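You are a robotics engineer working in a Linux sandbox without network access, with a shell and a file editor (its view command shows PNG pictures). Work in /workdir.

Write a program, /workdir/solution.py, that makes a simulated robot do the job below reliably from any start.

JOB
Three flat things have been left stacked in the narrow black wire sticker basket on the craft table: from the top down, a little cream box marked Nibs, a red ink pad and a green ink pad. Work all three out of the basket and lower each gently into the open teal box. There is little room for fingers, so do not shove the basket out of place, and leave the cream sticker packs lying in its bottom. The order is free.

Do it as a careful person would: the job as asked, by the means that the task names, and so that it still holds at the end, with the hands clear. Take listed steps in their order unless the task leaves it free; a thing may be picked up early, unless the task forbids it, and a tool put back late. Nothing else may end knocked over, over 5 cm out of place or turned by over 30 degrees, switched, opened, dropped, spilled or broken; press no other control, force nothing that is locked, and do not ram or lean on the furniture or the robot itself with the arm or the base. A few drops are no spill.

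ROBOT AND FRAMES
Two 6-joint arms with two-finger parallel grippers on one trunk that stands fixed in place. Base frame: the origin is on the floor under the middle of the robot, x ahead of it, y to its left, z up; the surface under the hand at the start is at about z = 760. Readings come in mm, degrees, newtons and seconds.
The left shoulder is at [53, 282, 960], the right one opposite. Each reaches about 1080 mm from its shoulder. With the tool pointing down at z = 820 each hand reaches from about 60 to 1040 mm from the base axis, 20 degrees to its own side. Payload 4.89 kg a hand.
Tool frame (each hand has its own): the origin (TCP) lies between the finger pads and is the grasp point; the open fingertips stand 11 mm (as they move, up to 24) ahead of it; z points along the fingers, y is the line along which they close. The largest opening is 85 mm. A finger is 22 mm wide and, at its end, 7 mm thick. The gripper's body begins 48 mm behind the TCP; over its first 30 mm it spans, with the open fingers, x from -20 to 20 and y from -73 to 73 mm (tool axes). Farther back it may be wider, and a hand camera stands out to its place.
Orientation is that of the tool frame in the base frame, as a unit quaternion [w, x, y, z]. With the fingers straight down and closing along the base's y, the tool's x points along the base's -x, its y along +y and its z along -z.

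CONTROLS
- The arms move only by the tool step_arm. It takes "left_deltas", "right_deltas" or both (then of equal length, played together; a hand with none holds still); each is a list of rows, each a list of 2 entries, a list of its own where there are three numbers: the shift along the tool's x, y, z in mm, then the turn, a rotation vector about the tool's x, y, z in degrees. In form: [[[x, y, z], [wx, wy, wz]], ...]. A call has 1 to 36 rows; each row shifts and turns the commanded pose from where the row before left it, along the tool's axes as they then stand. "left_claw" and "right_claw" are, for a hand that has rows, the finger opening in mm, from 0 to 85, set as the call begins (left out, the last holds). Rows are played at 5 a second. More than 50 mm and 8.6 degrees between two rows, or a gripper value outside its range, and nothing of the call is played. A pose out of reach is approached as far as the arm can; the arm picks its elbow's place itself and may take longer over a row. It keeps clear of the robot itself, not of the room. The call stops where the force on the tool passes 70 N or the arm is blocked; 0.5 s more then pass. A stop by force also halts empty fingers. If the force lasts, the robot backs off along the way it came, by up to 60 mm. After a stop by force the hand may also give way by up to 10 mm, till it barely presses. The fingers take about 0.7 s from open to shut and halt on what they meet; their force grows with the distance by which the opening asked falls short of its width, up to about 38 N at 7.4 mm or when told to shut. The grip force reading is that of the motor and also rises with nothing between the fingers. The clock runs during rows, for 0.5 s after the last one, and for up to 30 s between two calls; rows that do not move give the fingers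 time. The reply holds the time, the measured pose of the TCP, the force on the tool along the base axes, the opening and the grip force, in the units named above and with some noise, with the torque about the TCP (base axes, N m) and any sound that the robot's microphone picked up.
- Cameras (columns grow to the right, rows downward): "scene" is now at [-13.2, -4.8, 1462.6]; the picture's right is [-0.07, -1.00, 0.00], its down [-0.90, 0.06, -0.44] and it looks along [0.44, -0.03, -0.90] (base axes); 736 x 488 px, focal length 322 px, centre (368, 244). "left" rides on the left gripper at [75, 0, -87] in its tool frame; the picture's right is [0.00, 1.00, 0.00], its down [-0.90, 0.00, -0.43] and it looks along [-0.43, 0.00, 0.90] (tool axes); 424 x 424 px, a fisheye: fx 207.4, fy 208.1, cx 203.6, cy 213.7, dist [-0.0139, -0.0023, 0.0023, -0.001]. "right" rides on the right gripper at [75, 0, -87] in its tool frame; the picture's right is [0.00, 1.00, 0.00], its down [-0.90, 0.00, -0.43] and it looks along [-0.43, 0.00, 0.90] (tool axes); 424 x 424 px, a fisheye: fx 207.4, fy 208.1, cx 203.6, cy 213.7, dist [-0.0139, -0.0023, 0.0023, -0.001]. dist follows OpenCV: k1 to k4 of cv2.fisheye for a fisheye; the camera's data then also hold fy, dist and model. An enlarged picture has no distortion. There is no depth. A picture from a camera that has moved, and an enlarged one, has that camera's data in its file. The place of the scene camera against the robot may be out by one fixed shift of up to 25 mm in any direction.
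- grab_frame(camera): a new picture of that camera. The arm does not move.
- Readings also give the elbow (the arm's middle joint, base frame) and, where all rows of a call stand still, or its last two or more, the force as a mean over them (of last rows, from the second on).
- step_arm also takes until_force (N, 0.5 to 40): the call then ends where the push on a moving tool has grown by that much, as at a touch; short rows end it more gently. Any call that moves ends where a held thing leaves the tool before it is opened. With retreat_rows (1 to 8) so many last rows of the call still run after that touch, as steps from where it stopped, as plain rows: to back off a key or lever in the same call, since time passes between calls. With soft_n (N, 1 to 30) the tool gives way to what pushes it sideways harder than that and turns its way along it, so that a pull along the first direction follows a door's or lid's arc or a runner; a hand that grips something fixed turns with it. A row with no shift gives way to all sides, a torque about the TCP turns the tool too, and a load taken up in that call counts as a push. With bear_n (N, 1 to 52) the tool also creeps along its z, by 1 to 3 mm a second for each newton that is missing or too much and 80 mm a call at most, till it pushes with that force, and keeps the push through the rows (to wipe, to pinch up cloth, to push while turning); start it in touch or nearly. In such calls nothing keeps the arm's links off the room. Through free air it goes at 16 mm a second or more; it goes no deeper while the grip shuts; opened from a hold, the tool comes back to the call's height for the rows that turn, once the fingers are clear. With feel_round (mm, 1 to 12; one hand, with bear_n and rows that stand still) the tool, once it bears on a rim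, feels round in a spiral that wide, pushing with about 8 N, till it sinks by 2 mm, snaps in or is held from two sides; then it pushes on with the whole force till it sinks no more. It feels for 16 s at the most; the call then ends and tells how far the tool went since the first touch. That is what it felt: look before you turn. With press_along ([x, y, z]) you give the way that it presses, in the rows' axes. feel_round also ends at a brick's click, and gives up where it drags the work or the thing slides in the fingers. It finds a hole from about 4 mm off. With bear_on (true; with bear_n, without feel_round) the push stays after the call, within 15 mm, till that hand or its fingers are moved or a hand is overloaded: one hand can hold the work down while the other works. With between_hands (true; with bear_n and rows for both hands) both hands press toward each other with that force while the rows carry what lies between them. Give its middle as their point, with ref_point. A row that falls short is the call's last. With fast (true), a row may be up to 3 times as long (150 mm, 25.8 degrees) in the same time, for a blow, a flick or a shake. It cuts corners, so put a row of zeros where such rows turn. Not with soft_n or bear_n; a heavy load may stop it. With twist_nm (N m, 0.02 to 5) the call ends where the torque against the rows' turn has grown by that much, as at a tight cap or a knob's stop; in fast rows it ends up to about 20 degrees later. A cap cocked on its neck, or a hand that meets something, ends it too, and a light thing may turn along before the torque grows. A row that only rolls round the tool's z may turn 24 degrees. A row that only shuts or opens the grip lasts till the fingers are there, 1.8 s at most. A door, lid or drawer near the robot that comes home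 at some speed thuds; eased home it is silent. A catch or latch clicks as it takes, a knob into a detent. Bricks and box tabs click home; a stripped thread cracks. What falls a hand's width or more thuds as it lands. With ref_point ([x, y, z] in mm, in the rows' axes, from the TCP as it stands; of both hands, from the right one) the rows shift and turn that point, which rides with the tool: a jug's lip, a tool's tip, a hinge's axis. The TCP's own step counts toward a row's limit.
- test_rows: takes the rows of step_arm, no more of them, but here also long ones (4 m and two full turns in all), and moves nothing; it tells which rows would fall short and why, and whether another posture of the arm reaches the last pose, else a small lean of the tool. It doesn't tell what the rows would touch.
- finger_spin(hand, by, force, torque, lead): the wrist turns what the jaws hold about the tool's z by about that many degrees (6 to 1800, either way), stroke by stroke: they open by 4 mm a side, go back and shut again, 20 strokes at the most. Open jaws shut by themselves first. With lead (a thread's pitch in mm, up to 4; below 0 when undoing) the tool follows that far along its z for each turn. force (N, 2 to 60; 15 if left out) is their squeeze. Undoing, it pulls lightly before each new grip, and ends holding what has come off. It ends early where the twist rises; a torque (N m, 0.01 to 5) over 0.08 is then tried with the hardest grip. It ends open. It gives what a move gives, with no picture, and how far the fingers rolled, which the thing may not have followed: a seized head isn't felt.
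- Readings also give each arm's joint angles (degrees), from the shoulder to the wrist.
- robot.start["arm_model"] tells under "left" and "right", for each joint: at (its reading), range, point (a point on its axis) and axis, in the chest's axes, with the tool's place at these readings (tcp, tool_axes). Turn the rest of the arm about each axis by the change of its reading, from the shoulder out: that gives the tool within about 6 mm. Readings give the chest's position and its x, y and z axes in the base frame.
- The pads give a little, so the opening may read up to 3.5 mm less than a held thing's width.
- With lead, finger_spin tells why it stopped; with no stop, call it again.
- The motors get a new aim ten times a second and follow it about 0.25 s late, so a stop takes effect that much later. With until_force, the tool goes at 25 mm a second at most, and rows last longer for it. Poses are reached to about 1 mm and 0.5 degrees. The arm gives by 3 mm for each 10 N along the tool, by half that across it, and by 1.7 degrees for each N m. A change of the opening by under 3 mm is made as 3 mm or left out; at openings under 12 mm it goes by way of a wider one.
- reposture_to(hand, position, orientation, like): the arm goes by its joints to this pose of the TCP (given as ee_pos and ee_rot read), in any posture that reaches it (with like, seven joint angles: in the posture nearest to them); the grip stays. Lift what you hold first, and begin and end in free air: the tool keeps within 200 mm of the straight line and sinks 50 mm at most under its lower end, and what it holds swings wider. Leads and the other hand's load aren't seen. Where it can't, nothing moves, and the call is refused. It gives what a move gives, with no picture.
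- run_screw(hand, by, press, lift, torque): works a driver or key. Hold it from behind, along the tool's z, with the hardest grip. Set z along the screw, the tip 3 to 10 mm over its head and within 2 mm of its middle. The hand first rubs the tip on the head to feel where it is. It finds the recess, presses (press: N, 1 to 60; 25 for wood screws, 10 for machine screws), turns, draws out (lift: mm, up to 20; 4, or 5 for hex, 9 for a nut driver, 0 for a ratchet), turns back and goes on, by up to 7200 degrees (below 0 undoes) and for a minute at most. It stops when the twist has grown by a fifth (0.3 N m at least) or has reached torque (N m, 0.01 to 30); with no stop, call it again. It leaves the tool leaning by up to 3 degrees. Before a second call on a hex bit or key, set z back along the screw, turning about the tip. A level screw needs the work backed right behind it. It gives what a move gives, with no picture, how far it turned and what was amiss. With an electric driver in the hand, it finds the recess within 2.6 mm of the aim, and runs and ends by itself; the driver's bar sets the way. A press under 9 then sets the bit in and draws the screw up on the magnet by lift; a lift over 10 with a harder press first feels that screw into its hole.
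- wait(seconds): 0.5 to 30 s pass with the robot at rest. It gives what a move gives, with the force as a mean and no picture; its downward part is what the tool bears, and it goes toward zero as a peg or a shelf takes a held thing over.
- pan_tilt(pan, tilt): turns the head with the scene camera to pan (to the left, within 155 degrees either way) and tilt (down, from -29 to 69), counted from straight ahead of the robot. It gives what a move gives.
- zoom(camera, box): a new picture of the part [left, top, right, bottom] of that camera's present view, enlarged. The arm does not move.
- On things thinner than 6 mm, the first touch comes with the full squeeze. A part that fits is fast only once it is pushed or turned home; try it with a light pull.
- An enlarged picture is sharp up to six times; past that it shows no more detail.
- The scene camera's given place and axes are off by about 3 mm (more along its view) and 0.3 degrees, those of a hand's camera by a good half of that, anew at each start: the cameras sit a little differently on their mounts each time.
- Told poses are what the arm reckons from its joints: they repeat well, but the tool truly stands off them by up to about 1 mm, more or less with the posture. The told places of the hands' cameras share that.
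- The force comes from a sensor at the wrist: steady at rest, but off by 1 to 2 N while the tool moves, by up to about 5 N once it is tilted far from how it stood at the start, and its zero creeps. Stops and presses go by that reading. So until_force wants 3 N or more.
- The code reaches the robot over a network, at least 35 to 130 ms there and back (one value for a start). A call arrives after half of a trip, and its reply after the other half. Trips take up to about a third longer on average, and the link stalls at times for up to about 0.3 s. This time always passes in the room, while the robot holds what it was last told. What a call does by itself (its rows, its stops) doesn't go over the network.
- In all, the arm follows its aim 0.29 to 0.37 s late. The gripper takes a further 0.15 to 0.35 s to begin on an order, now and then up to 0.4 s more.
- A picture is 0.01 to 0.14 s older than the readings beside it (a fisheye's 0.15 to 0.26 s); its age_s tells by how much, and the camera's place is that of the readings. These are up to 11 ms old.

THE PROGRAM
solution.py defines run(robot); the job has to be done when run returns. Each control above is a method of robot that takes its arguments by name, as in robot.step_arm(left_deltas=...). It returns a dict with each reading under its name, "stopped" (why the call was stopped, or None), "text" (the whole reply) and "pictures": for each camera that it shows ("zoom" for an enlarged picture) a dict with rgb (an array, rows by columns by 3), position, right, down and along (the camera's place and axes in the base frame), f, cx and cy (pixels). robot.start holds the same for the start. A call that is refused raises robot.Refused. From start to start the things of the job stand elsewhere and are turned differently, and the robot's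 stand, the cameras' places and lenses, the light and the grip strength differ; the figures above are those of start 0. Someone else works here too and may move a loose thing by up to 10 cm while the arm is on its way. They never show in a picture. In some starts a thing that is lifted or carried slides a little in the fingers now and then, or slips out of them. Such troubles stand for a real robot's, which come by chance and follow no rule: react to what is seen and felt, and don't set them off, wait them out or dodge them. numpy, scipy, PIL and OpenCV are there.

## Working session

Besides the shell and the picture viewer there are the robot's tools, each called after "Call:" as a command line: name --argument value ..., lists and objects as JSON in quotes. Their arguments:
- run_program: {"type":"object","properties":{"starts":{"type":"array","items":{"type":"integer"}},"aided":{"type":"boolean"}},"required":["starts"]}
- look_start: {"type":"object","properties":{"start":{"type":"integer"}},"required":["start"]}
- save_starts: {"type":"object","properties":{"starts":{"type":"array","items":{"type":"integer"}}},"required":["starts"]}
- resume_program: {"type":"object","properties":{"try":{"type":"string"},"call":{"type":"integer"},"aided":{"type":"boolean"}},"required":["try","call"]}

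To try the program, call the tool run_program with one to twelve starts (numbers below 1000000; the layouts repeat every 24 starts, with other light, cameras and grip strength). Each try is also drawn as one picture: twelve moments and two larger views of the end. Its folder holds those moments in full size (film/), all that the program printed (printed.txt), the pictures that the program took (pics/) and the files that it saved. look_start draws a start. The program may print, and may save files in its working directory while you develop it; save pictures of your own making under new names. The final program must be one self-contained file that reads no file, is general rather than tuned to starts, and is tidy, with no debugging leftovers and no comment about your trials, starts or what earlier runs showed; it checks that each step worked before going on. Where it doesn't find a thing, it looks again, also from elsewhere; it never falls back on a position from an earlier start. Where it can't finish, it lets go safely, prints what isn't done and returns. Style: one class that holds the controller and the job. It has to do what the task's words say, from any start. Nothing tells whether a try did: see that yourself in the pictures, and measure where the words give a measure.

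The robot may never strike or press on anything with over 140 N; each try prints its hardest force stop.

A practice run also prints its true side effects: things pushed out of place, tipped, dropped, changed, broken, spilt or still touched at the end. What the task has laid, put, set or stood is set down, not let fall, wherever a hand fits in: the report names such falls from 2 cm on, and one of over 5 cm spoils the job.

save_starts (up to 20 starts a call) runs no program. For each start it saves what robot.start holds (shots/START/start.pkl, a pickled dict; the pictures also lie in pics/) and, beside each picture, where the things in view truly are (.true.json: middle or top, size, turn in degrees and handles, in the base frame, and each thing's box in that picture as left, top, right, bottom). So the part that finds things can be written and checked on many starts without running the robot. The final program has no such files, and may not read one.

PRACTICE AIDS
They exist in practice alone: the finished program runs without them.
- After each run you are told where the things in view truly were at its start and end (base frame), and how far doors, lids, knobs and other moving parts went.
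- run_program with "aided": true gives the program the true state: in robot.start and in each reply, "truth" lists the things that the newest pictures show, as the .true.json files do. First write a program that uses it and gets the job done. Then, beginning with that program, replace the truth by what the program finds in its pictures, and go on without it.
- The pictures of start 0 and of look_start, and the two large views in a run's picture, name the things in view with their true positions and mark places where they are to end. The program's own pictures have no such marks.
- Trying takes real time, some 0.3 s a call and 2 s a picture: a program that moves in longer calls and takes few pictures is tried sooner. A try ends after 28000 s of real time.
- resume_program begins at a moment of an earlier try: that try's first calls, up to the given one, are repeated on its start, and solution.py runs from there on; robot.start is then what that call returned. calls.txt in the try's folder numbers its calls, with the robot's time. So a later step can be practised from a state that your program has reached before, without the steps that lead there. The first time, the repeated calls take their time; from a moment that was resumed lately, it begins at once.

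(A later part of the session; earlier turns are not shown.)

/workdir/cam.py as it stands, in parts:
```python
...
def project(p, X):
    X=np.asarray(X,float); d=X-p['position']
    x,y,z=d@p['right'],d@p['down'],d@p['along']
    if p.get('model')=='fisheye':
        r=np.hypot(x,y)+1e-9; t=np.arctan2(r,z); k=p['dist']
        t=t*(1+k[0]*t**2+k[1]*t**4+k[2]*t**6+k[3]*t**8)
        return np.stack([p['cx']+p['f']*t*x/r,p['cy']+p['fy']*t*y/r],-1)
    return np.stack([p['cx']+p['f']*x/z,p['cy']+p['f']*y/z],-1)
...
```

Call:
run_program --starts '[0,1,3,11,28,31]' --aided true

```text
start 0: the program ran to its end; ended at 298 s after 190 calls; force stops 0; side effects: none; picture: runs/010_start0/film.png
truly, at the start (base frame, mm): tin of nibs middle [370.0, 180.0, 830.0], turned 90.0 degrees; open gift box middle [449.0, -156.0, 800.0], turned 177.0 degrees; red ink pad middle [370.0, 180.0, 814.0], turned -180.0 degrees; green ink pad middle [370.0, 180.0, 799.0], turned -180.0 degrees; corner rounder lever middle [404.0, -354.0, 1082.0], turned to -0.0 degrees (shut 0.0, open 82.0); sage notebook middle [610.0, 171.0, 864.0], turned 128.0 degrees; sage notebook middle [620.0, 179.0, 864.0], turned 128.0 degrees; sage notebook middle [600.0, 164.0, 864.0], turned 128.0 degrees; corner rounder ram middle [422.0, -400.0, 987.0], slid to -0.0 (shut 0.0, open 70.0); box of push pins middle [510.0, 210.0, 787.0], turned 95.0 degrees; wire easel middle [611.0, 172.0, 825.0], turned 128.0 degrees; thick notebook middle [655.0, 15.0, 877.0], turned 100.0 degrees; corner rounder die middle [422.0, -400.0, 872.0], slid to -0.0 (shut 0.0, open 34.0); wire basket middle [375.0, 175.0, 795.0], turned 90.0 degrees; sticker pack middle [375.0, 175.0, 785.0],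 turned 90.0 degrees; memo pad middle [750.0, -340.0, 764.0], turned 86.0 degrees
truly, at the end (base frame, mm): open gift box middle [452.0, -159.0, 800.0], turned 177.0 degrees; red ink pad middle [449.0, -156.0, 787.0], turned 177.0 degrees; green ink pad middle [370.0, 180.0, 799.0], turned 180.0 degrees; corner rounder die middle [422.0, -400.0, 872.0], slid to -0.0 (shut 0.0, open 34.0); corner rounder middle [419.0, -400.0, 869.0], turned 90.0 degrees; thick notebook middle [655.0, 15.0, 877.0], turned 100.0 degrees; corner rounder ram middle [422.0, -400.0, 987.0], slid to -0.0 (shut 0.0, open 70.0); corner rounder lever middle [404.0, -354.0, 1082.0], turned to -0.0 degrees (shut 0.0, open 82.0); eyelet setter lever middle [394.0, -584.0, 1068.0], turned to -0.0 degrees (shut 0.0, open 82.0); wire basket middle [375.0, 175.0, 795.0], turned 90.0 degrees; sticker pack middle [375.0, 175.0, 785.0], turned 90.0 degrees; sticker pack middle [375.0, 175.0, 771.0], turned 88.0 degrees; sage notebook middle [600.0, 164.0, 864.0], turned 128.0 degrees; sage notebook middle [610.0, 171.0, 864.0], turned 128.0 degrees; memo pad middle [750.0, -340.0, 764.0], turned 86.0 degrees; wire easel middle [611.0, 172.0, 825.0], turned 128.0 degrees
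truly, parts that move: corner rounder lever turns from 0 (shut) to 82 (open) degrees: -0 at the start, -0 to -0 on the way, -0 at the end; corner rounder ram slides from 0 (shut) to 70 (open) mm: -0 at the start, -0 to -0 on the way, -0 at the end; corner rounder die slides from 0 (shut) to 34 (open) mm: -0 at the start, -0 to -0 on the way, -0 at the end; eyelet setter lever turns from 0 (shut) to 82 (open) degrees: -0 at the start, -0 to -0 on the way, -0 at the end
.|.| slide@5 [ 0.1 -0.1  5.5] t1|.|.|.|.|.|.|.|.|.|.|.

start 1: the program ran to its end; ended at 316 s after 195 calls; force stops 0; side effects: none; picture: runs/010_start1/film.png
truly, at the start (base frame, mm): tin of nibs middle [370.0, 130.0, 830.0], turned 90.0 degrees; open gift box middle [422.0, -86.0, 800.0], turned -94.0 degrees; red ink pad middle [370.0, 130.0, 814.0], turned -180.0 degrees; green ink pad middle [370.0, 130.0, 799.0], turned -180.0 degrees; thick notebook middle [655.0, -35.0, 877.0], turned 100.0 degrees; corner rounder lever middle [404.0, -404.0, 1082.0], turned to -0.0 degrees (shut 0.0, open 82.0); sage notebook middle [620.0, 129.0, 864.0], turned 128.0 degrees; sage notebook middle [610.0, 121.0, 864.0], turned 128.0 degrees; sage notebook middle [600.0, 114.0, 864.0], turned 128.0 degrees; box of push pins middle [510.0, 160.0, 787.0], turned 95.0 degrees; corner rounder ram middle [422.0, -450.0, 987.0], slid to -0.0 (shut 0.0, open 70.0); wire easel middle [611.0, 122.0, 825.0], turned 128.0 degrees; wire basket middle [375.0, 125.0, 795.0], turned 90.0 degrees; sticker pack middle [375.0, 125.0, 785.0], turned 90.0 degrees; corner rounder die middle [422.0, -450.0, 872.0], slid to -0.0 (shut 0.0, open 34.0); sticker pack middle [375.0, 125.0, 771.0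], turned 88.0 degrees
truly, at the end (base frame, mm): tin of nibs middle [425.0, -90.0, 772.0], turned 176.0 degrees; open gift box middle [424.0, -88.0, 800.0], turned -94.0 degrees; red ink pad middle [422.0, -86.0, 787.0], turned 176.0 degrees; green ink pad middle [370.0, 130.0, 799.0], turned -180.0 degrees; wire basket middle [375.0, 125.0, 795.0], turned 90.0 degrees; sticker pack middle [375.0, 125.0, 785.0], turned 90.0 degrees; sticker pack middle [375.0, 125.0, 771.0], turned 88.0 degrees; thick notebook middle [655.0, -35.0, 877.0], turned 100.0 degrees; sage notebook middle [600.0, 114.0, 864.0], turned 128.0 degrees; box of push pins middle [510.0, 160.0, 787.0], turned 95.0 degrees; sage notebook middle [610.0, 121.0, 864.0], turned 128.0 degrees; wire easel middle [611.0, 122.0, 825.0], turned 128.0 degrees; sage notebook middle [620.0, 129.0, 864.0], turned 128.0 degrees; corner rounder lever middle [404.0, -404.0, 1082.0], turned to -0.0 degrees (shut 0.0, open 82.0); corner rounder ram middle [422.0, -450.0, 987.0], slid to -0.0 (shut 0.0, open 70.0); eyelet setter lever middle [394.0, -634.0, 1068.0], turned to -0.0 degrees (shut 0.0, open 82.0)
truly, parts that move: corner rounder lever turns from 0 (shut) to 82 (open) degrees: -0 at the start, -0 to -0 on the way, -0 at the end; corner rounder ram slides from 0 (shut) to 70 (open) mm: -0 at the start, -0 to -0 on the way, -0 at the end; corner rounder die slides from 0 (shut) to 34 (open) mm: -0 at the start, -0 to -0 on the way, -0 at the end; eyelet setter lever turns from 0 (shut) to 82 (open) degrees: -0 at the start, -0 to -0 on the way, -0 at the end; eyelet setter ram slides from 0 (shut) to 70 (open) mm: -0 at the start, -0 to -0 on the way, -0 at the end
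liftloss|.| slide@5 [ 0.7 -0.5  6.1] t1|.| slide@4 [ 0.1 -0.3  5.8] t0| slide@3 [-0.1  0.8  5.4] t0|.| slide@0 [0.6 0.1 4.3] t0 slide@2 [0.3 0.3 3.7] t1|.|.|.|.| slide@5 [-0.6  0.7  6.3] t0|.|.

start 3: the program ran to its end; ended at 314 s after 190 calls; force stops 0; side effects: none; picture: runs/010_start3/film.png
truly, at the start (base frame, mm): tin of nibs middle [320.0, 130.0, 830.0], turned 90.0 degrees; open gift box middle [412.0, -163.0, 800.0], turned 90.0 degrees; red ink pad middle [320.0, 130.0, 814.0], turned -180.0 degrees; green ink pad middle [320.0, 130.0, 799.0], turned -180.0 degrees; sage notebook middle [570.0, 129.0, 864.0], turned 128.0 degrees; sage notebook middle [560.0, 121.0, 864.0], turned 128.0 degrees; sage notebook middle [550.0, 114.0, 864.0], turned 128.0 degrees; box of push pins middle [460.0, 160.0, 787.0], turned 95.0 degrees; memo pad middle [700.0, -390.0, 764.0], turned 86.0 degrees; wire easel middle [560.0, 122.0, 825.0], turned 128.0 degrees; thick notebook middle [605.0, -35.0, 877.0], turned 100.0 degrees; corner rounder lever middle [354.0, -404.0, 1082.0], turned to -0.0 degrees (shut 0.0, open 82.0); corner rounder ram middle [372.0, -450.0, 987.0], slid to -0.0 (shut 0.0, open 70.0); memo pad middle [710.0, -500.0, 764.0], turned 89.0 degrees; wire basket middle [325.0, 125.0, 795.0], turned 90.0 degrees; sticker pack middle [325.0, 125.0, 785.0], turned 90.0 degrees
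truly, at the end (base frame, mm): tin of nibs middle [416.0, -170.0, 772.0], turned 0.0 degrees; open gift box middle [415.0, -165.0, 800.0], turned 90.0 degrees; red ink pad middle [412.0, -164.0, 787.0], turned 179.0 degrees; green ink pad middle [320.0, 130.0, 799.0], turned -180.0 degrees; thick notebook middle [605.0, -35.0, 877.0], turned 100.0 degrees; corner rounder die middle [373.0, -450.0, 872.0], slid to -0.0 (shut 0.0, open 34.0); corner rounder middle [369.0, -450.0, 869.0], turned 90.0 degrees; sage notebook middle [550.0, 114.0, 864.0], turned 128.0 degrees; wire basket middle [325.0, 125.0, 795.0], turned 90.0 degrees; sticker pack middle [325.0, 125.0, 785.0], turned 90.0 degrees; sticker pack middle [325.0, 125.0, 771.0], turned 88.0 degrees; corner rounder ram middle [372.0, -450.0, 987.0], slid to -0.0 (shut 0.0, open 70.0); sage notebook middle [560.0, 121.0, 864.0], turned 128.0 degrees; wire easel middle [560.0, 122.0, 825.0], turned 128.0 degrees; sage notebook middle [570.0, 129.0, 864.0], turned 128.0 degrees; corner rounder lever middle [354.0, -404.0, 1082.0], turned to -0.0 degrees (shut 0.0, open 82.0)
truly, parts that move: corner rounder lever turns from 0 (shut) to 82 (open) degrees: -0 at the start, -0 to -0 on the way, -0 at the end; corner rounder ram slides from 0 (shut) to 70 (open) mm: -0 at the start, -0 to -0 on the way, -0 at the end; corner rounder die slides from 0 (shut) to 34 (open) mm: -0 at the start, -0 to -0 on the way, -0 at the end
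.|.|.| slide@0 [ 0.8 -0.2  4.5] t0|.|.| slide@5 [0.2 0.3 3.3] t1|.|.|.|.|.| slide@3 [ 0.1 -0.1  6.2] t0|.

start 11: the program ran to its end; ended at 312 s after 190 calls; force stops 0; side effects: none; picture: runs/010_start11/film.png
truly, at the start (base frame, mm): tin of nibs middle [370.0, 130.0, 830.0], turned 90.0 degrees; open gift box middle [410.0, -109.0, 800.0], turned -98.0 degrees; red ink pad middle [370.0, 130.0, 814.0], turned -180.0 degrees; green ink pad middle [370.0, 130.0, 799.0], turned -180.0 degrees; sage notebook middle [620.0, 129.0, 864.0], turned 128.0 degrees; sage notebook middle [610.0, 121.0, 864.0], turned 128.0 degrees; sage notebook middle [600.0, 114.0, 864.0], turned 128.0 degrees; corner rounder lever middle [404.0, -404.0, 1082.0], turned to -0.0 degrees (shut 0.0, open 82.0); box of push pins middle [510.0, 160.0, 787.0], turned 95.0 degrees; wire easel middle [611.0, 122.0, 825.0], turned 128.0 degrees; thick notebook middle [655.0, -35.0, 877.0], turned 100.0 degrees; corner rounder ram middle [422.0, -450.0, 987.0], slid to -0.0 (shut 0.0, open 70.0); wire basket middle [375.0, 125.0, 795.0], turned 90.0 degrees; sticker pack middle [375.0, 125.0, 785.0], turned 90.0 degrees; corner rounder die middle [422.0, -450.0, 872.0], slid to -0.0 (shut 0.0, open 34.0); sticker pack middle [375.0, 125.0, 771.0], turned 88.0 degrees
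truly, at the end (base frame, mm): open gift box middle [413.0, -111.0, 800.0], turned -98.0 degrees; red ink pad middle [410.0, -109.0, 787.0], turned 172.0 degrees; green ink pad middle [370.0, 130.0, 799.0], turned -180.0 degrees; wire basket middle [375.0, 125.0, 795.0], turned 90.0 degrees; sticker pack middle [375.0, 125.0, 785.0], turned 90.0 degrees; sticker pack middle [375.0, 125.0, 771.0], turned 88.0 degrees; thick notebook middle [655.0, -35.0, 877.0], turned 100.0 degrees; sage notebook middle [600.0, 114.0, 864.0], turned 128.0 degrees; box of push pins middle [510.0, 160.0, 787.0], turned 95.0 degrees; corner rounder lever middle [404.0, -404.0, 1082.0], turned to -0.0 degrees (shut 0.0, open 82.0); sage notebook middle [610.0, 121.0, 864.0], turned 128.0 degrees; wire easel middle [611.0, 122.0, 825.0], turned 128.0 degrees; sage notebook middle [620.0, 129.0, 864.0], turned 128.0 degrees; corner rounder die middle [422.0, -450.0, 872.0], slid to -0.0 (shut 0.0, open 34.0); corner rounder middle [419.0, -450.0, 869.0], turned 90.0 degrees; corner rounder ram middle [422.0, -450.0, 987.0], slid to -0.0 (shut 0.0, open 70.0)
truly, parts that move: corner rounder lever turns from 0 (shut) to 82 (open) degrees: -0 at the start, -0 to -0 on the way, -0 at the end; corner rounder ram slides from 0 (shut) to 70 (open) mm: -0 at the start, -0 to -0 on the way, -0 at the end; corner rounder die slides from 0 (shut) to 34 (open) mm: -0 at the start, -0 to -0 on the way, -0 at the end; eyelet setter lever turns from 0 (shut) to 82 (open) degrees: -0 at the start, -0 to -0 on the way, -0 at the end
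.| slide@3 [-0.2 -0.9  6.1] t0|.|.|.|.|.| slide@0 [0.9 0.2 5. ] t0|.|.|.|.|.|.

start 28: the program ran to its end; ended at 299 s after 190 calls; force stops 0; side effects: none; picture: runs/010_start28/film.png
truly, at the start (base frame, mm): tin of nibs middle [370.0, 80.0, 830.0], turned 90.0 degrees; open gift box middle [393.0, -173.0, 800.0], turned -68.0 degrees; red ink pad middle [370.0, 80.0, 814.0], turned -180.0 degrees; green ink pad middle [370.0, 80.0, 799.0], turned -180.0 degrees; corner rounder lever middle [404.0, -454.0, 1082.0], turned to -0.0 degrees (shut 0.0, open 82.0); sage notebook middle [620.0, 79.0, 864.0], turned 128.0 degrees; sage notebook middle [610.0, 71.0, 864.0], turned 128.0 degrees; sage notebook middle [600.0, 64.0, 864.0], turned 128.0 degrees; corner rounder ram middle [422.0, -500.0, 987.0], slid to -0.0 (shut 0.0, open 70.0); thick notebook middle [655.0, -85.0, 877.0], turned 100.0 degrees; box of push pins middle [510.0, 110.0, 787.0], turned 95.0 degrees; wire easel middle [611.0, 72.0, 825.0], turned 128.0 degrees; corner rounder die middle [422.0, -500.0, 872.0], slid to -0.0 (shut 0.0, open 34.0); wire basket middle [375.0, 75.0, 795.0], turned 90.0 degrees; sticker pack middle [375.0, 75.0, 785.0], turned 90.0 degrees; sticker pack middle [375.0, 75.0, 771.0], turned 88.0 degrees
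truly, at the end (base frame, mm): tin of nibs middle [395.0, -177.0, 772.0], turned 21.0 degrees; open gift box middle [394.0, -175.0, 800.0], turned -69.0 degrees; red ink pad middle [392.0, -173.0, 787.0], turned -158.0 degrees; green ink pad middle [370.0, 80.0, 799.0], turned -180.0 degrees; wire basket middle [375.0, 75.0, 795.0], turned 90.0 degrees; sticker pack middle [375.0, 75.0, 785.0], turned 90.0 degrees; sticker pack middle [375.0, 75.0, 771.0], turned 88.0 degrees; thick notebook middle [655.0, -85.0, 877.0], turned 100.0 degrees; corner rounder lever middle [404.0, -454.0, 1082.0], turned to -0.0 degrees (shut 0.0, open 82.0); box of push pins middle [510.0, 110.0, 787.0], turned 95.0 degrees; sage notebook middle [600.0, 64.0, 864.0], turned 128.0 degrees; sage notebook middle [610.0, 71.0, 864.0], turned 128.0 degrees; corner rounder die middle [422.0, -500.0, 872.0], slid to -0.0 (shut 0.0, open 34.0); corner rounder middle [419.0, -500.0, 869.0], turned 90.0 degrees; wire easel middle [611.0, 72.0, 825.0], turned 128.0 degrees; sage notebook middle [620.0, 79.0, 864.0], turned 128.0 degrees
truly, parts that move: corner rounder lever turns from 0 (shut) to 82 (open) degrees: -0 at the start, -0 to -0 on the way, -0 at the end; corner rounder ram slides from 0 (shut) to 70 (open) mm: -0 at the start, -0 to -0 on the way, -0 at the end; corner rounder die slides from 0 (shut) to 34 (open) mm: -0 at the start, -0 to -0 on the way, -0 at the end; eyelet setter lever turns from 0 (shut) to 82 (open) degrees: -0 at the start, -0 to -0 on the way, -0 at the end
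.|.|.|.|.|.| slide@3 [-0.1 -0.2  1.8] t0| slide@4 [-0.4  0.1  6.3] t0| slide@4 [0.6 0.5 7.9] t0| slide@5 [ 0.3 -0.3  3.3] t0| slide@5 [0.1 0.4 2.5] t0| slide@1 [0.  0.2 3.1] t0|.|.

start 31: the program ran to its end; ended at 299 s after 190 calls; force stops 0; side effects: none; picture: runs/010_start31/film.png
truly, at the start (base frame, mm): tin of nibs middle [320.0, 130.0, 830.0], turned 90.0 degrees; open gift box middle [422.0, -175.0, 800.0], turned -145.0 degrees; red ink pad middle [320.0, 130.0, 814.0], turned -180.0 degrees; green ink pad middle [320.0, 130.0, 799.0], turned -180.0 degrees; corner rounder lever middle [354.0, -404.0, 1082.0], turned to -0.0 degrees (shut 0.0, open 82.0); corner rounder ram middle [372.0, -450.0, 987.0], slid to -0.0 (shut 0.0, open 70.0); sage notebook middle [570.0, 129.0, 864.0], turned 128.0 degrees; sage notebook middle [560.0, 121.0, 864.0], turned 128.0 degrees; sage notebook middle [550.0, 114.0, 864.0], turned 128.0 degrees; thick notebook middle [605.0, -35.0, 877.0], turned 100.0 degrees; corner rounder die middle [372.0, -450.0, 872.0], slid to -0.0 (shut 0.0, open 34.0); box of push pins middle [460.0, 160.0, 787.0], turned 95.0 degrees; wire easel middle [561.0, 122.0, 825.0], turned 128.0 degrees; corner rounder middle [369.0, -450.0, 869.0], turned 90.0 degrees; memo pad middle [700.0, -390.0, 764.0], turned 86.0 degrees; eyelet setter lever middle [344.0, -634.0, 1068.0], turned to -0.0 degrees (shut 0.0, open 82.0)
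truly, at the end (base frame, mm): open gift box middle [424.0, -177.0, 800.0], turned -145.0 degrees; red ink pad middle [423.0, -175.0, 787.0], turned -145.0 degrees; green ink pad middle [320.0, 130.0, 799.0], turned -180.0 degrees; thick notebook middle [605.0, -35.0, 877.0], turned 100.0 degrees; corner rounder die middle [372.0, -450.0, 872.0], slid to -0.0 (shut 0.0, open 34.0); corner rounder middle [369.0, -450.0, 869.0], turned 90.0 degrees; corner rounder ram middle [372.0, -450.0, 987.0], slid to -0.0 (shut 0.0, open 70.0); sage notebook middle [550.0, 114.0, 864.0], turned 128.0 degrees; wire basket middle [325.0, 125.0, 795.0], turned 90.0 degrees; sticker pack middle [325.0, 125.0, 785.0], turned 90.0 degrees; corner rounder lever middle [354.0, -404.0, 1082.0], turned to -0.0 degrees (shut 0.0, open 82.0); sage notebook middle [560.0, 121.0, 864.0], turned 128.0 degrees; sticker pack middle [325.0, 125.0, 771.0], turned 88.0 degrees; wire easel middle [561.0, 122.0, 825.0], turned 128.0 degrees; sage notebook middle [570.0, 129.0, 864.0], turned 128.0 degrees; box of push pins middle [460.0, 160.0, 787.0], turned 95.0 degrees
truly, parts that move: corner rounder lever turns from 0 (shut) to 82 (open) degrees: -0 at the start, -0 to -0 on the way, -0 at the end; corner rounder ram slides from 0 (shut) to 70 (open) mm: -0 at the start, -0 to -0 on the way, -0 at the end; corner rounder die slides from 0 (shut) to 34 (open) mm: -0 at the start, -0 to -0 on the way, -0 at the end; eyelet setter lever turns from 0 (shut) to 82 (open) degrees: -0 at the start, -0 to -0 on the way, -0 at the end
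.|.| slide@1 [-0.7  0.3  5.5] t1 slide@2 [-0.4 -0.4  2.7] t0|.|.|.|.|.|.|.|.| slide@3 [0.1 0.3 5.4] t0|.|.
```

```bash
cd /workdir; ls; ls runs | tail -80 | tr '\n' ' '; cat aided1.py; cat cam.py
```

```text
aided1.py
aided2.py
aided_drop.py
cam.py
dump.py
m.png
mont.py
pics
rel.py
rel2.py
runs
shots
solution.py
start0
002_start0 003_start0 004_start1 004_start10 004_start11 004_start2 004_start24 004_start3 004_start4 004_start5 004_start6 004_start7 004_start8 004_start9 005_start0 005_start1 005_start11 005_start3 006_start0 006_start1 006_start11 006_start3 007_start2 008_start2 009_start26 009_start28 009_start29 009_start30 009_start31 009_start35 010_start0 010_start1 010_start11 010_start28 010_start3 010_start31 import numpy as np, pickle
from scipy.spatial.transform import Rotation as Rot
NAMES=['tin of nibs','red ink pad','green ink pad','open gift box','wire basket']
def down(yaw):
    return Rot.from_euler('z', yaw, degrees=True).as_matrix() @ np.diag([-1.,1,-1])

class Job:
    def __init__(s, robot):
        s.r = robot; s.last = robot.start; s.T = {}; s.note(robot.start); s.log=[]; s.lines=[]
    def say(s,*a): s.lines.append(' '.join(str(x) for x in a))
    def note(s, rep):
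        if 'left_ee_rot' in rep: s.last = rep
        tr = rep.get('truth')
        if tr:
            if isinstance(tr, dict): tr = tr.get('things', tr)
            for t in tr: s.T[t['name']] = t
        return rep
    def pose(s, h='left'):
        q = s.last[h+'_ee_rot']
        return np.array(s.last[h+'_ee_pos'], float), Rot.from_quat([q[1],q[2],q[3],q[0]]).as_matrix()
    def go(s, p, R, h='left', step=35, claw=None, **kw):
        p0, R0 = s.pose(h); p = np.array(p, float)
        rv = Rot.from_matrix(R0.T @ R).as_rotvec()
        n = int(max(1, np.ceil(np.linalg.norm(p-p0)/step), np.ceil(np.degrees(np.linalg.norm(rv))/7)))
        rows=[]; Rc=R0
        for i in range(n):
            rows.append([(Rc.T@(p-p0)/n).tolist(), np.degrees(rv/n).tolist()])
            Rc = Rc @ Rot.from_rotvec(rv/n).as_matrix()
        a = {h+'_deltas': rows}
        if claw is not None: a[h+'_claw']=claw
        rep = s.note(s.r.step_arm(**a, **kw))
        s.say('go', h, np.round(p,1), '->', rep[h+'_ee_pos'], 'F', rep[h+'_wrist_force'], 'o', rep[h+'_opening'], (rep['stopped'] or '')[:70], 't', rep['time_s'], [l for l in rep['text'].split('\n') if 'sound' in l or 'hear' in l or 'micro' in l])
        return rep
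    def claw(s, w):
        rep = s.note(s.r.step_arm(left_deltas=[[[0,0,0],[0,0,0]]]*3, left_claw=w))
        s.say('claw', w, rep['left_ee_pos'], 'F', rep['left_wrist_force'], rep['left_ft_torque'], 'o', rep['left_opening'], rep['left_grip_force'], rep['stopped'])
    def pic(s, tag, cam='left'):
        rep = s.note(s.r.grab_frame(camera=cam))
        s.log.append(dict(tag=tag,pic=rep['pictures'][cam],T=dict(s.T),seen=[t['name'] for t in rep['truth']] if isinstance(rep['truth'],list) else rep['truth'],pose=s.pose(),opening=s.last['left_opening']))
        s.say('   pic',tag,[(n[:3],s.T[n]['centre'],s.T[n]['yaw'],s.T[n]['tilt']) for n in NAMES if n in s.T])
    def run(s):
        p,R = s.pose('right')
        s.go([p[0],p[1],1250], R, 'right'); s.go([650,-450,1250], R, 'right')
        c = np.array(s.T['tin of nibs']['centre']); b=np.array(s.T['open gift box']['centre'])
        s.go([c[0]+70,(c[1]+b[1])/2,1050], down(0)); s.pic('survey')
        for i,(name,w) in enumerate([('tin of nibs',70),('red ink pad',72),('green ink pad',72)]):
            t = s.T[name]; c=np.array(t['centre'])
            s.go([c[0]+50,c[1]-40,930], down(0), claw=85); s.pic('lookA%d'%i)
            t = s.T[name]; c=np.array(t['centre']); y=(t['yaw']+45)%90-45
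            s.go([c[0],c[1],875], down(y), claw=82); s.pic('lookB%d'%i)
            t = s.T[name]; c=np.array(t['centre']); y=(t['yaw']+45)%90-45
            z = t['foot_top_z'][0]+4+16
            s.go([c[0],c[1],z], down(y), until_force=6, step=10)
            s.claw(0)
            s.go([c[0],c[1],882], down(y), step=15)
            if s.last['left_opening']>65:
                s.pic('lift%d'%i)
                b = s.T['open gift box']; bc=np.array(b['centre']); yaw=(b['yaw']+45)%90-45
                s.go([bc[0],bc[1],882], down(yaw), step=25)
            if s.last['left_opening']>65:
                s.pic('over%d'%i)
                b = s.T['open gift box']; bc2=np.array(b['centre']); yaw=(b['yaw']+45)%90-45
                if np.linalg.norm(bc-bc2)>3: bc=bc2; s.go([bc[0],bc[1],882], down(yaw), step=25); s.pic('over%d'%i)
                s.go([bc[0],bc[1],770], down(yaw), step=10, until_force=4)
                s.claw(80)
                s.go([bc[0],bc[1],930], down(yaw), step=20); s.pic('placed%d'%i)
            else:
                p,R=s.pose(); s.go([p[0]+50,p[1],950],R,claw=85); s.pic('lost%d'%i)
                print('LOST',name,s.T[name]['centre'],s.T[name]['yaw'],s.T[name]['tilt'],'at',p)
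        pickle.dump(s.log,open('log.pkl','wb')); open('lines.txt','w').write('\n'.join(s.lines))
def run(robot):
    Job(robot).run()
import numpy as np, cv2, pickle, glob
def project(p, X):
    X=np.asarray(X,float); d=X-p['position']
    x,y,z=d@p['right'],d@p['down'],d@p['along']
    if p.get('model')=='fisheye':
        r=np.hypot(x,y)+1e-9; t=np.arctan2(r,z); k=p['dist']
        t=t*(1+k[0]*t**2+k[1]*t**4+k[2]*t**6+k[3]*t**8)
        return np.stack([p['cx']+p['f']*t*x/r,p['cy']+p['fy']*t*y/r],-1)
    return np.stack([p['cx']+p['f']*x/z,p['cy']+p['f']*y/z],-1)
def logs(pat='runs/004_*'):
    for r in sorted(glob.glob(pat)):
        for e in pickle.load(open(r+'/log.pkl','rb')): yield r.split('/')[-1],e
```

View /workdir/start0/pics/000_scene.png

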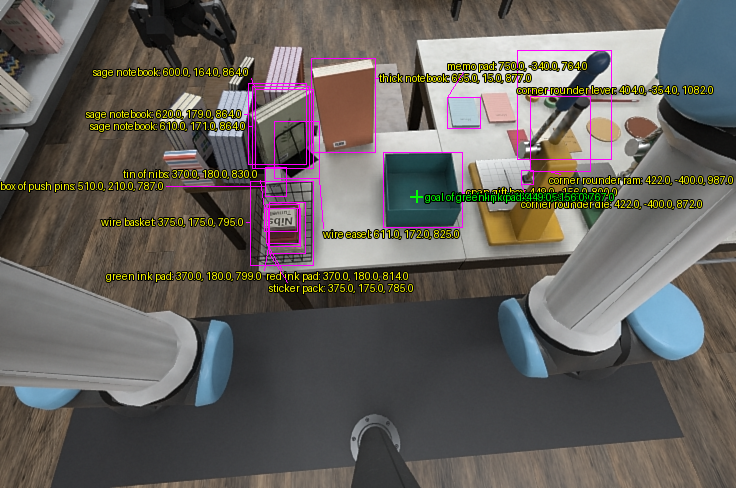

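```bash
cd /workdir; cat dump.py mont.py; python -c "
import pickle,cv2,numpy as np
L=pickle.load(open('runs/004_start4/log.pkl','rb'))
ims=[]
for e in L:
    im=e['pic']['rgb'].copy(); cv2.putText(im,e['tag'],(5,20),0,0.7,(255,255,0),2); ims.append(im)
print([e['tag'] for e in L])
while len(ims)%4: ims.append(ims[0]*0)
M=np.vstack([np.hstack(ims[i:i+4]) for i in range(0,len(ims),4)])
cv2.imwrite('/tmp/m.png',M[...,::-1])
"
```

```text
import pickle,sys,os
from PIL import Image
def dump(run,tags):
    out=[]
    for e in pickle.load(open(f'runs/{run}/log.pkl','rb')):
        if e['tag'] in tags:
            os.makedirs('/tmp/d',exist_ok=True)
            f=f"/tmp/d/{run}_{e['tag']}.png"; Image.fromarray(e['pic']['rgb']).save(f); out.append(f); print(run,e['tag'],e['seen'])
    return out
import sys
from PIL import Image, ImageDraw
def mont(files, out, cols=4, size=424):
    ims=[Image.open(f).convert('RGB') for f in files]
    w=size; h=int(size*ims[0].height/ims[0].width)
    W=Image.new('RGB',(w*cols,h*((len(ims)+cols-1)//cols)))
    for i,(im,f) in enumerate(zip(ims,files)):
        s=min(w/im.width,h/im.height); im=im.resize((int(im.width*s),int(im.height*s)),Image.LANCZOS)
        ImageDraw.Draw(im).text((2,2),f.split('/')[-1][:-4],fill=(255,255,0))
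        W.paste(im,(w*(i%cols),h*(i//cols)))
    W.save(out)
if __name__=='__main__':
    mont(sys.argv[4:],sys.argv[1],int(sys.argv[2]),int(sys.argv[3]))
['survey', 'lookA0', 'lookB0', 'lift0', 'over0', 'placed0', 'lookA1', 'lookB1', 'lift1', 'over1', 'placed1', 'lookA2', 'lookB2', 'lift2', 'over2', 'placed2']
```

View /tmp/m.png

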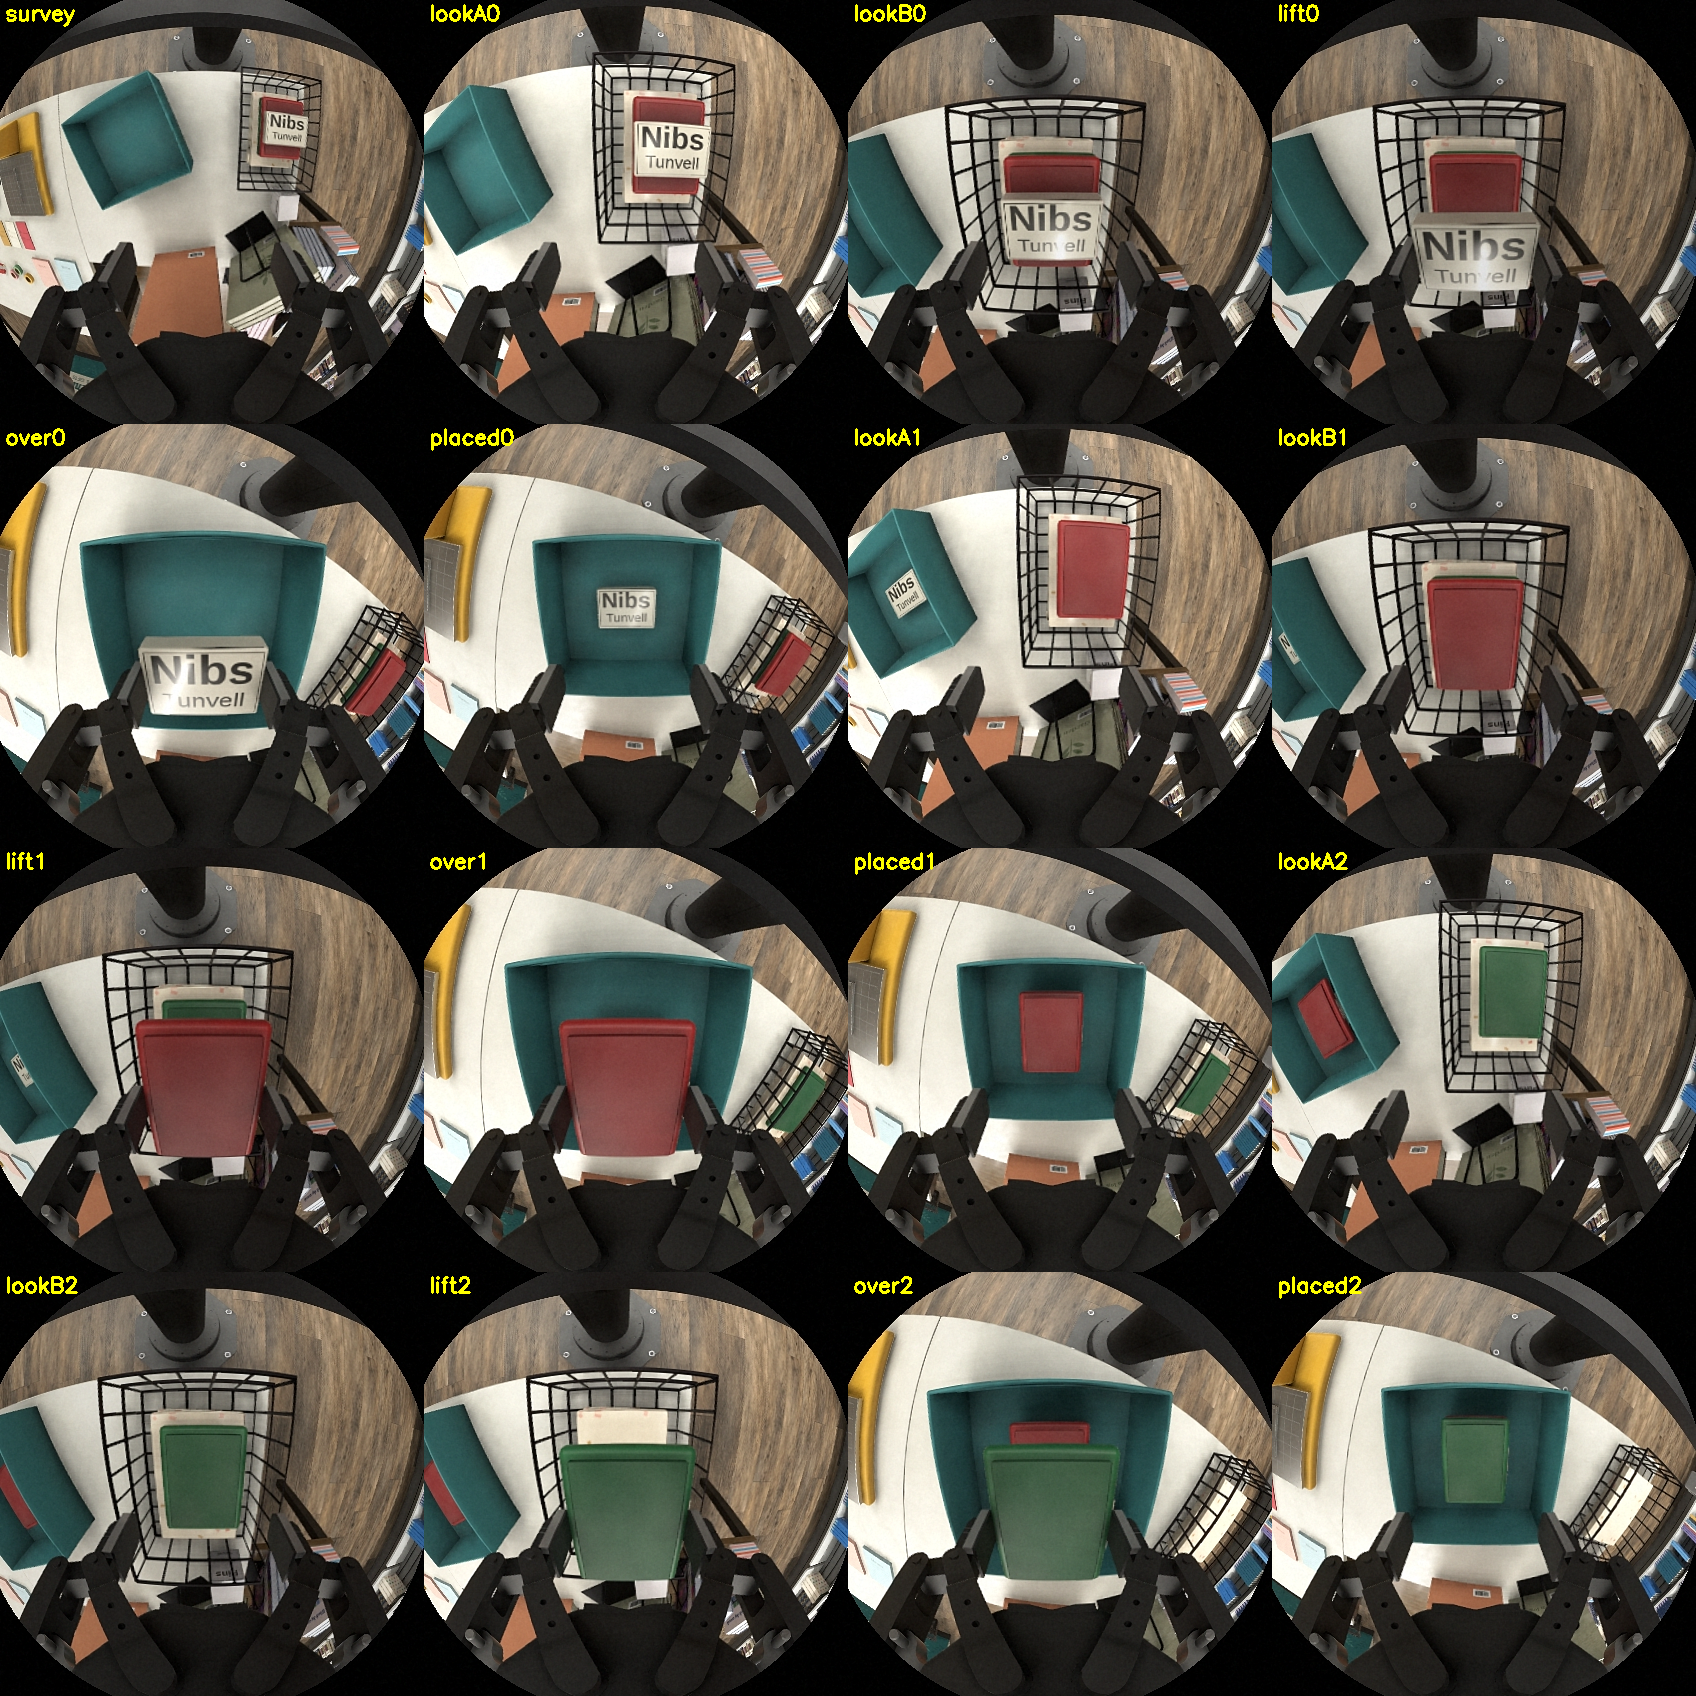

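```bash
cd /workdir; sed -n '44,200p' solution.py; cat rel2.py; head -c 1500 runs/010_start1/printed.txt; ls runs/010_start1
```

```text
        p,R=s.pose()
        s.lines.append(f"   REL {tag} t={rep['time_s']} tcp={np.round(p)} "+(f"{np.round(R.T@(np.array(t[0]['centre'])-p),1)} yaw {t[0]['yaw']} tilt {t[0]['tilt']}" if t else 'none')+f" o={rep['left_opening']} {rep['left_grip_force']} {(rep['stopped'] or '')[:60]}")
    def track(s,name,p1,R1,n,tag):
        p0,R0=s.pose()
        for k in range(1,n+1):
            s.go(p0+(np.array(p1)-p0)*k/n,R1,step=30); s.lines.pop(); s.rel(name,tag)
            if s.last['left_opening']<65: return False
        return True
    def now(s,name):
        t=[t for t in (s.last.get('truth') or []) if t['name']==name]
        return t[0] if t else None
    def run(s):
        p,R = s.pose('right')
        s.go([p[0],p[1],1250], R, 'right'); s.go([650,-450,1250], R, 'right')
        c=np.array(s.T['tin of nibs']['centre']); bc=np.array(s.T['open gift box']['centre']); yaw=(s.T['open gift box']['yaw']+45)%90-45
        out=[]
        for i,(name,w,top) in enumerate([('tin of nibs',70,837.5),('red ink pad',72,821.4)]):
          for a in range(3):
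            s.go([c[0],c[1],885], down(0), claw=82); s.pic('a')
            s.go([c[0],c[1],top-(17.5,16.3)[i]+15.8], down(0), until_force=5, step=10); s.claw(0); s.go([c[0],c[1],875], down(0))
            if s.last['left_opening']<65: out.append('liftloss'); continue
            y=yaw+(0,0)[i]+((90 if yaw<0 else -90) if i==0 else 0)
            s.go([bc[0],bc[1],875],down(y))
            if s.last['left_opening']<65: print('carry loss',name,s.last['left_opening']); return
            s.go([bc[0],bc[1],770], down(y), step=10, until_force=4); s.claw(82); s.go([bc[0],bc[1],885], down(y)); break
        s.go([bc[0],bc[1],885], down(yaw)); s.pic('b')
        for k in range(14):
            t=s.now(name)
            if not t or t['tilt']>4 or abs(t['centre'][2]-787)>3: out.append('lies badly'); break
            q=t['centre']; y=(t['yaw']-yaw+90)%180-90+yaw
            s.go([q[0],q[1],830],down(y)); s.go([q[0],q[1],782],down(y),until_force=5,step=10); s.claw(0)
            def r():
                t=s.now(name); p,R=s.pose(); return R.T@(np.array(t['centre'])-p) if t else np.full(3,99.)
            r0=r(); msg=''
            for j,P in enumerate([(0,0,830),(0,0,880),(20,0,880),(-20,0,880),(0,0,880),(0,0,830)]):
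                s.go([bc[0]+P[0],bc[1]+P[1],P[2]],down(yaw),step=20); r1=r()
                if s.last['left_opening']<65: msg+=f' LOST@{j} o{s.last["left_opening"]}'; break
                if np.abs(r1-r0).max()>1.8: msg+=f' slide@{j} {np.round(r1-r0,1)} t{s.now(name)["tilt"]}'
                r0=r1
            else: s.go([bc[0],bc[1],770], down(yaw), step=10, until_force=4)
            out.append(msg or '.')
            s.claw(82); s.go([bc[0],bc[1],860],down(yaw))
        print('|'.join(out))
def run(robot):
    Job(robot).run()
import sys,re
for r in sys.argv[1:]:
    print('==',r); last={}
    for l in open(f'runs/{r}/lines.txt'):
        if 'REL' in l:
            m=re.search(r'REL (\w+) t=([\d.]+) tcp=\[(.*?)\] (?:\[(.*?)\] yaw (\S+) tilt (\S+)|none) o=([\d.]+)',l)
            k=m.group(1)
            if k=='grip': print(' grip',m.group(2)); last={}; k='R'
            if k=='x': k='G'
            v=[float(x) for x in m.group(4).split()] if m.group(4) else [99]*3
            if k in last and max(abs(a-b) for a,b in zip(v,last[k]))>1.8 or float(m.group(7))<69: print('   ',k,m.group(2),m.group(3).split()[2],last.get(k),'->',v,m.group(6),m.group(7))
            last[k]=v
liftloss|.| slide@5 [ 0.7 -0.5  6.1] t1|.| slide@4 [ 0.1 -0.3  5.8] t0| slide@3 [-0.1  0.8  5.4] t0|.| slide@0 [0.6 0.1 4.3] t0 slide@2 [0.3 0.3 3.7] t1|.|.|.|.| slide@5 [-0.6  0.7  6.3] t0|.|.
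calls.txt
film
film.png
pics
printed.txt
solution.py
```

```bash
cd /workdir; cat runs/008_start2/pics/050_zoom.json | head -c 600; python -c "
import pickle,cv2,numpy as np
from cam import *
ims=[]
for r in ['004_start4','004_start7','004_start10']:
  L={e['tag']:e for e in pickle.load(open(f'runs/{r}/log.pkl','rb'))}
  e=L['lookA0']; T=e['T']
  if r=='004_start4': print(T['wire basket'],T['tin of nibs'],T['red ink pad'],T['open gift box'], e['pic'].keys())
  for name,z,half in (('tin of nibs',837.5,45),('wire basket',829,115)):
    c=np.array(T[name]['centre'],float)
    g=np.linspace(-half,half,460); Y,X=np.meshgrid(g,g)
    P=np.stack([c[0]+X,c[1]+Y,np.full_like(X,z)],-1)
    uv=project(e['pic'],P).astype(np.float32)
    ims.append(cv2.remap(e['pic']['rgb'],uv[...,0],uv[...,1],cv2.INTER_CUBIC))
M=np.vstack([np.hstack(ims[0::2]),np.hstack(ims[1::2])])
cv2.imwrite('/tmp/m.png',M[...,::-1])
"
```

```text
{"position": [386.2, -117.9, 1017.5], "right": [0.173, 0.9849, 0.0011], "down": [0.8903, -0.1569, 0.4276], "along": [0.4214, -0.073, -0.904], "f": 692.0, "cx": 206.1, "cy": 436.2, "age_s": 0.228}{'name': 'wire basket', 'centre': [375.0, 75.0, 795.0], 'size': [134.0, 194.0, 70.0], 'yaw': 90.0, 'tilt': 0, 'foot_top_z': [760.0, 830.0]} {'name': 'tin of nibs', 'centre': [370.0, 80.0, 830.0], 'size': [70.0, 50.0, 16.0], 'yaw': 90.0, 'tilt': 0, 'foot_top_z': [822.0, 838.0]} {'name': 'red ink pad', 'centre': [370.0, 80.0, 814.0], 'size': [100.0, 72.0, 15.0], 'yaw': -180.0, 'tilt': 0, 'foot_top_z': [807.0, 822.0]} {'name': 'open gift box', 'centre': [393.0, -173.0, 800.0], 'size': [170.0, 170.0, 80.0], 'yaw': -68.0, 'tilt': 0, 'foot_top_z': [760.0, 840.0]} dict_keys(['position', 'right', 'down', 'along', 'f', 'cx', 'cy', 'fy', 'dist', 'model', 'age_s', 'rgb'])
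```

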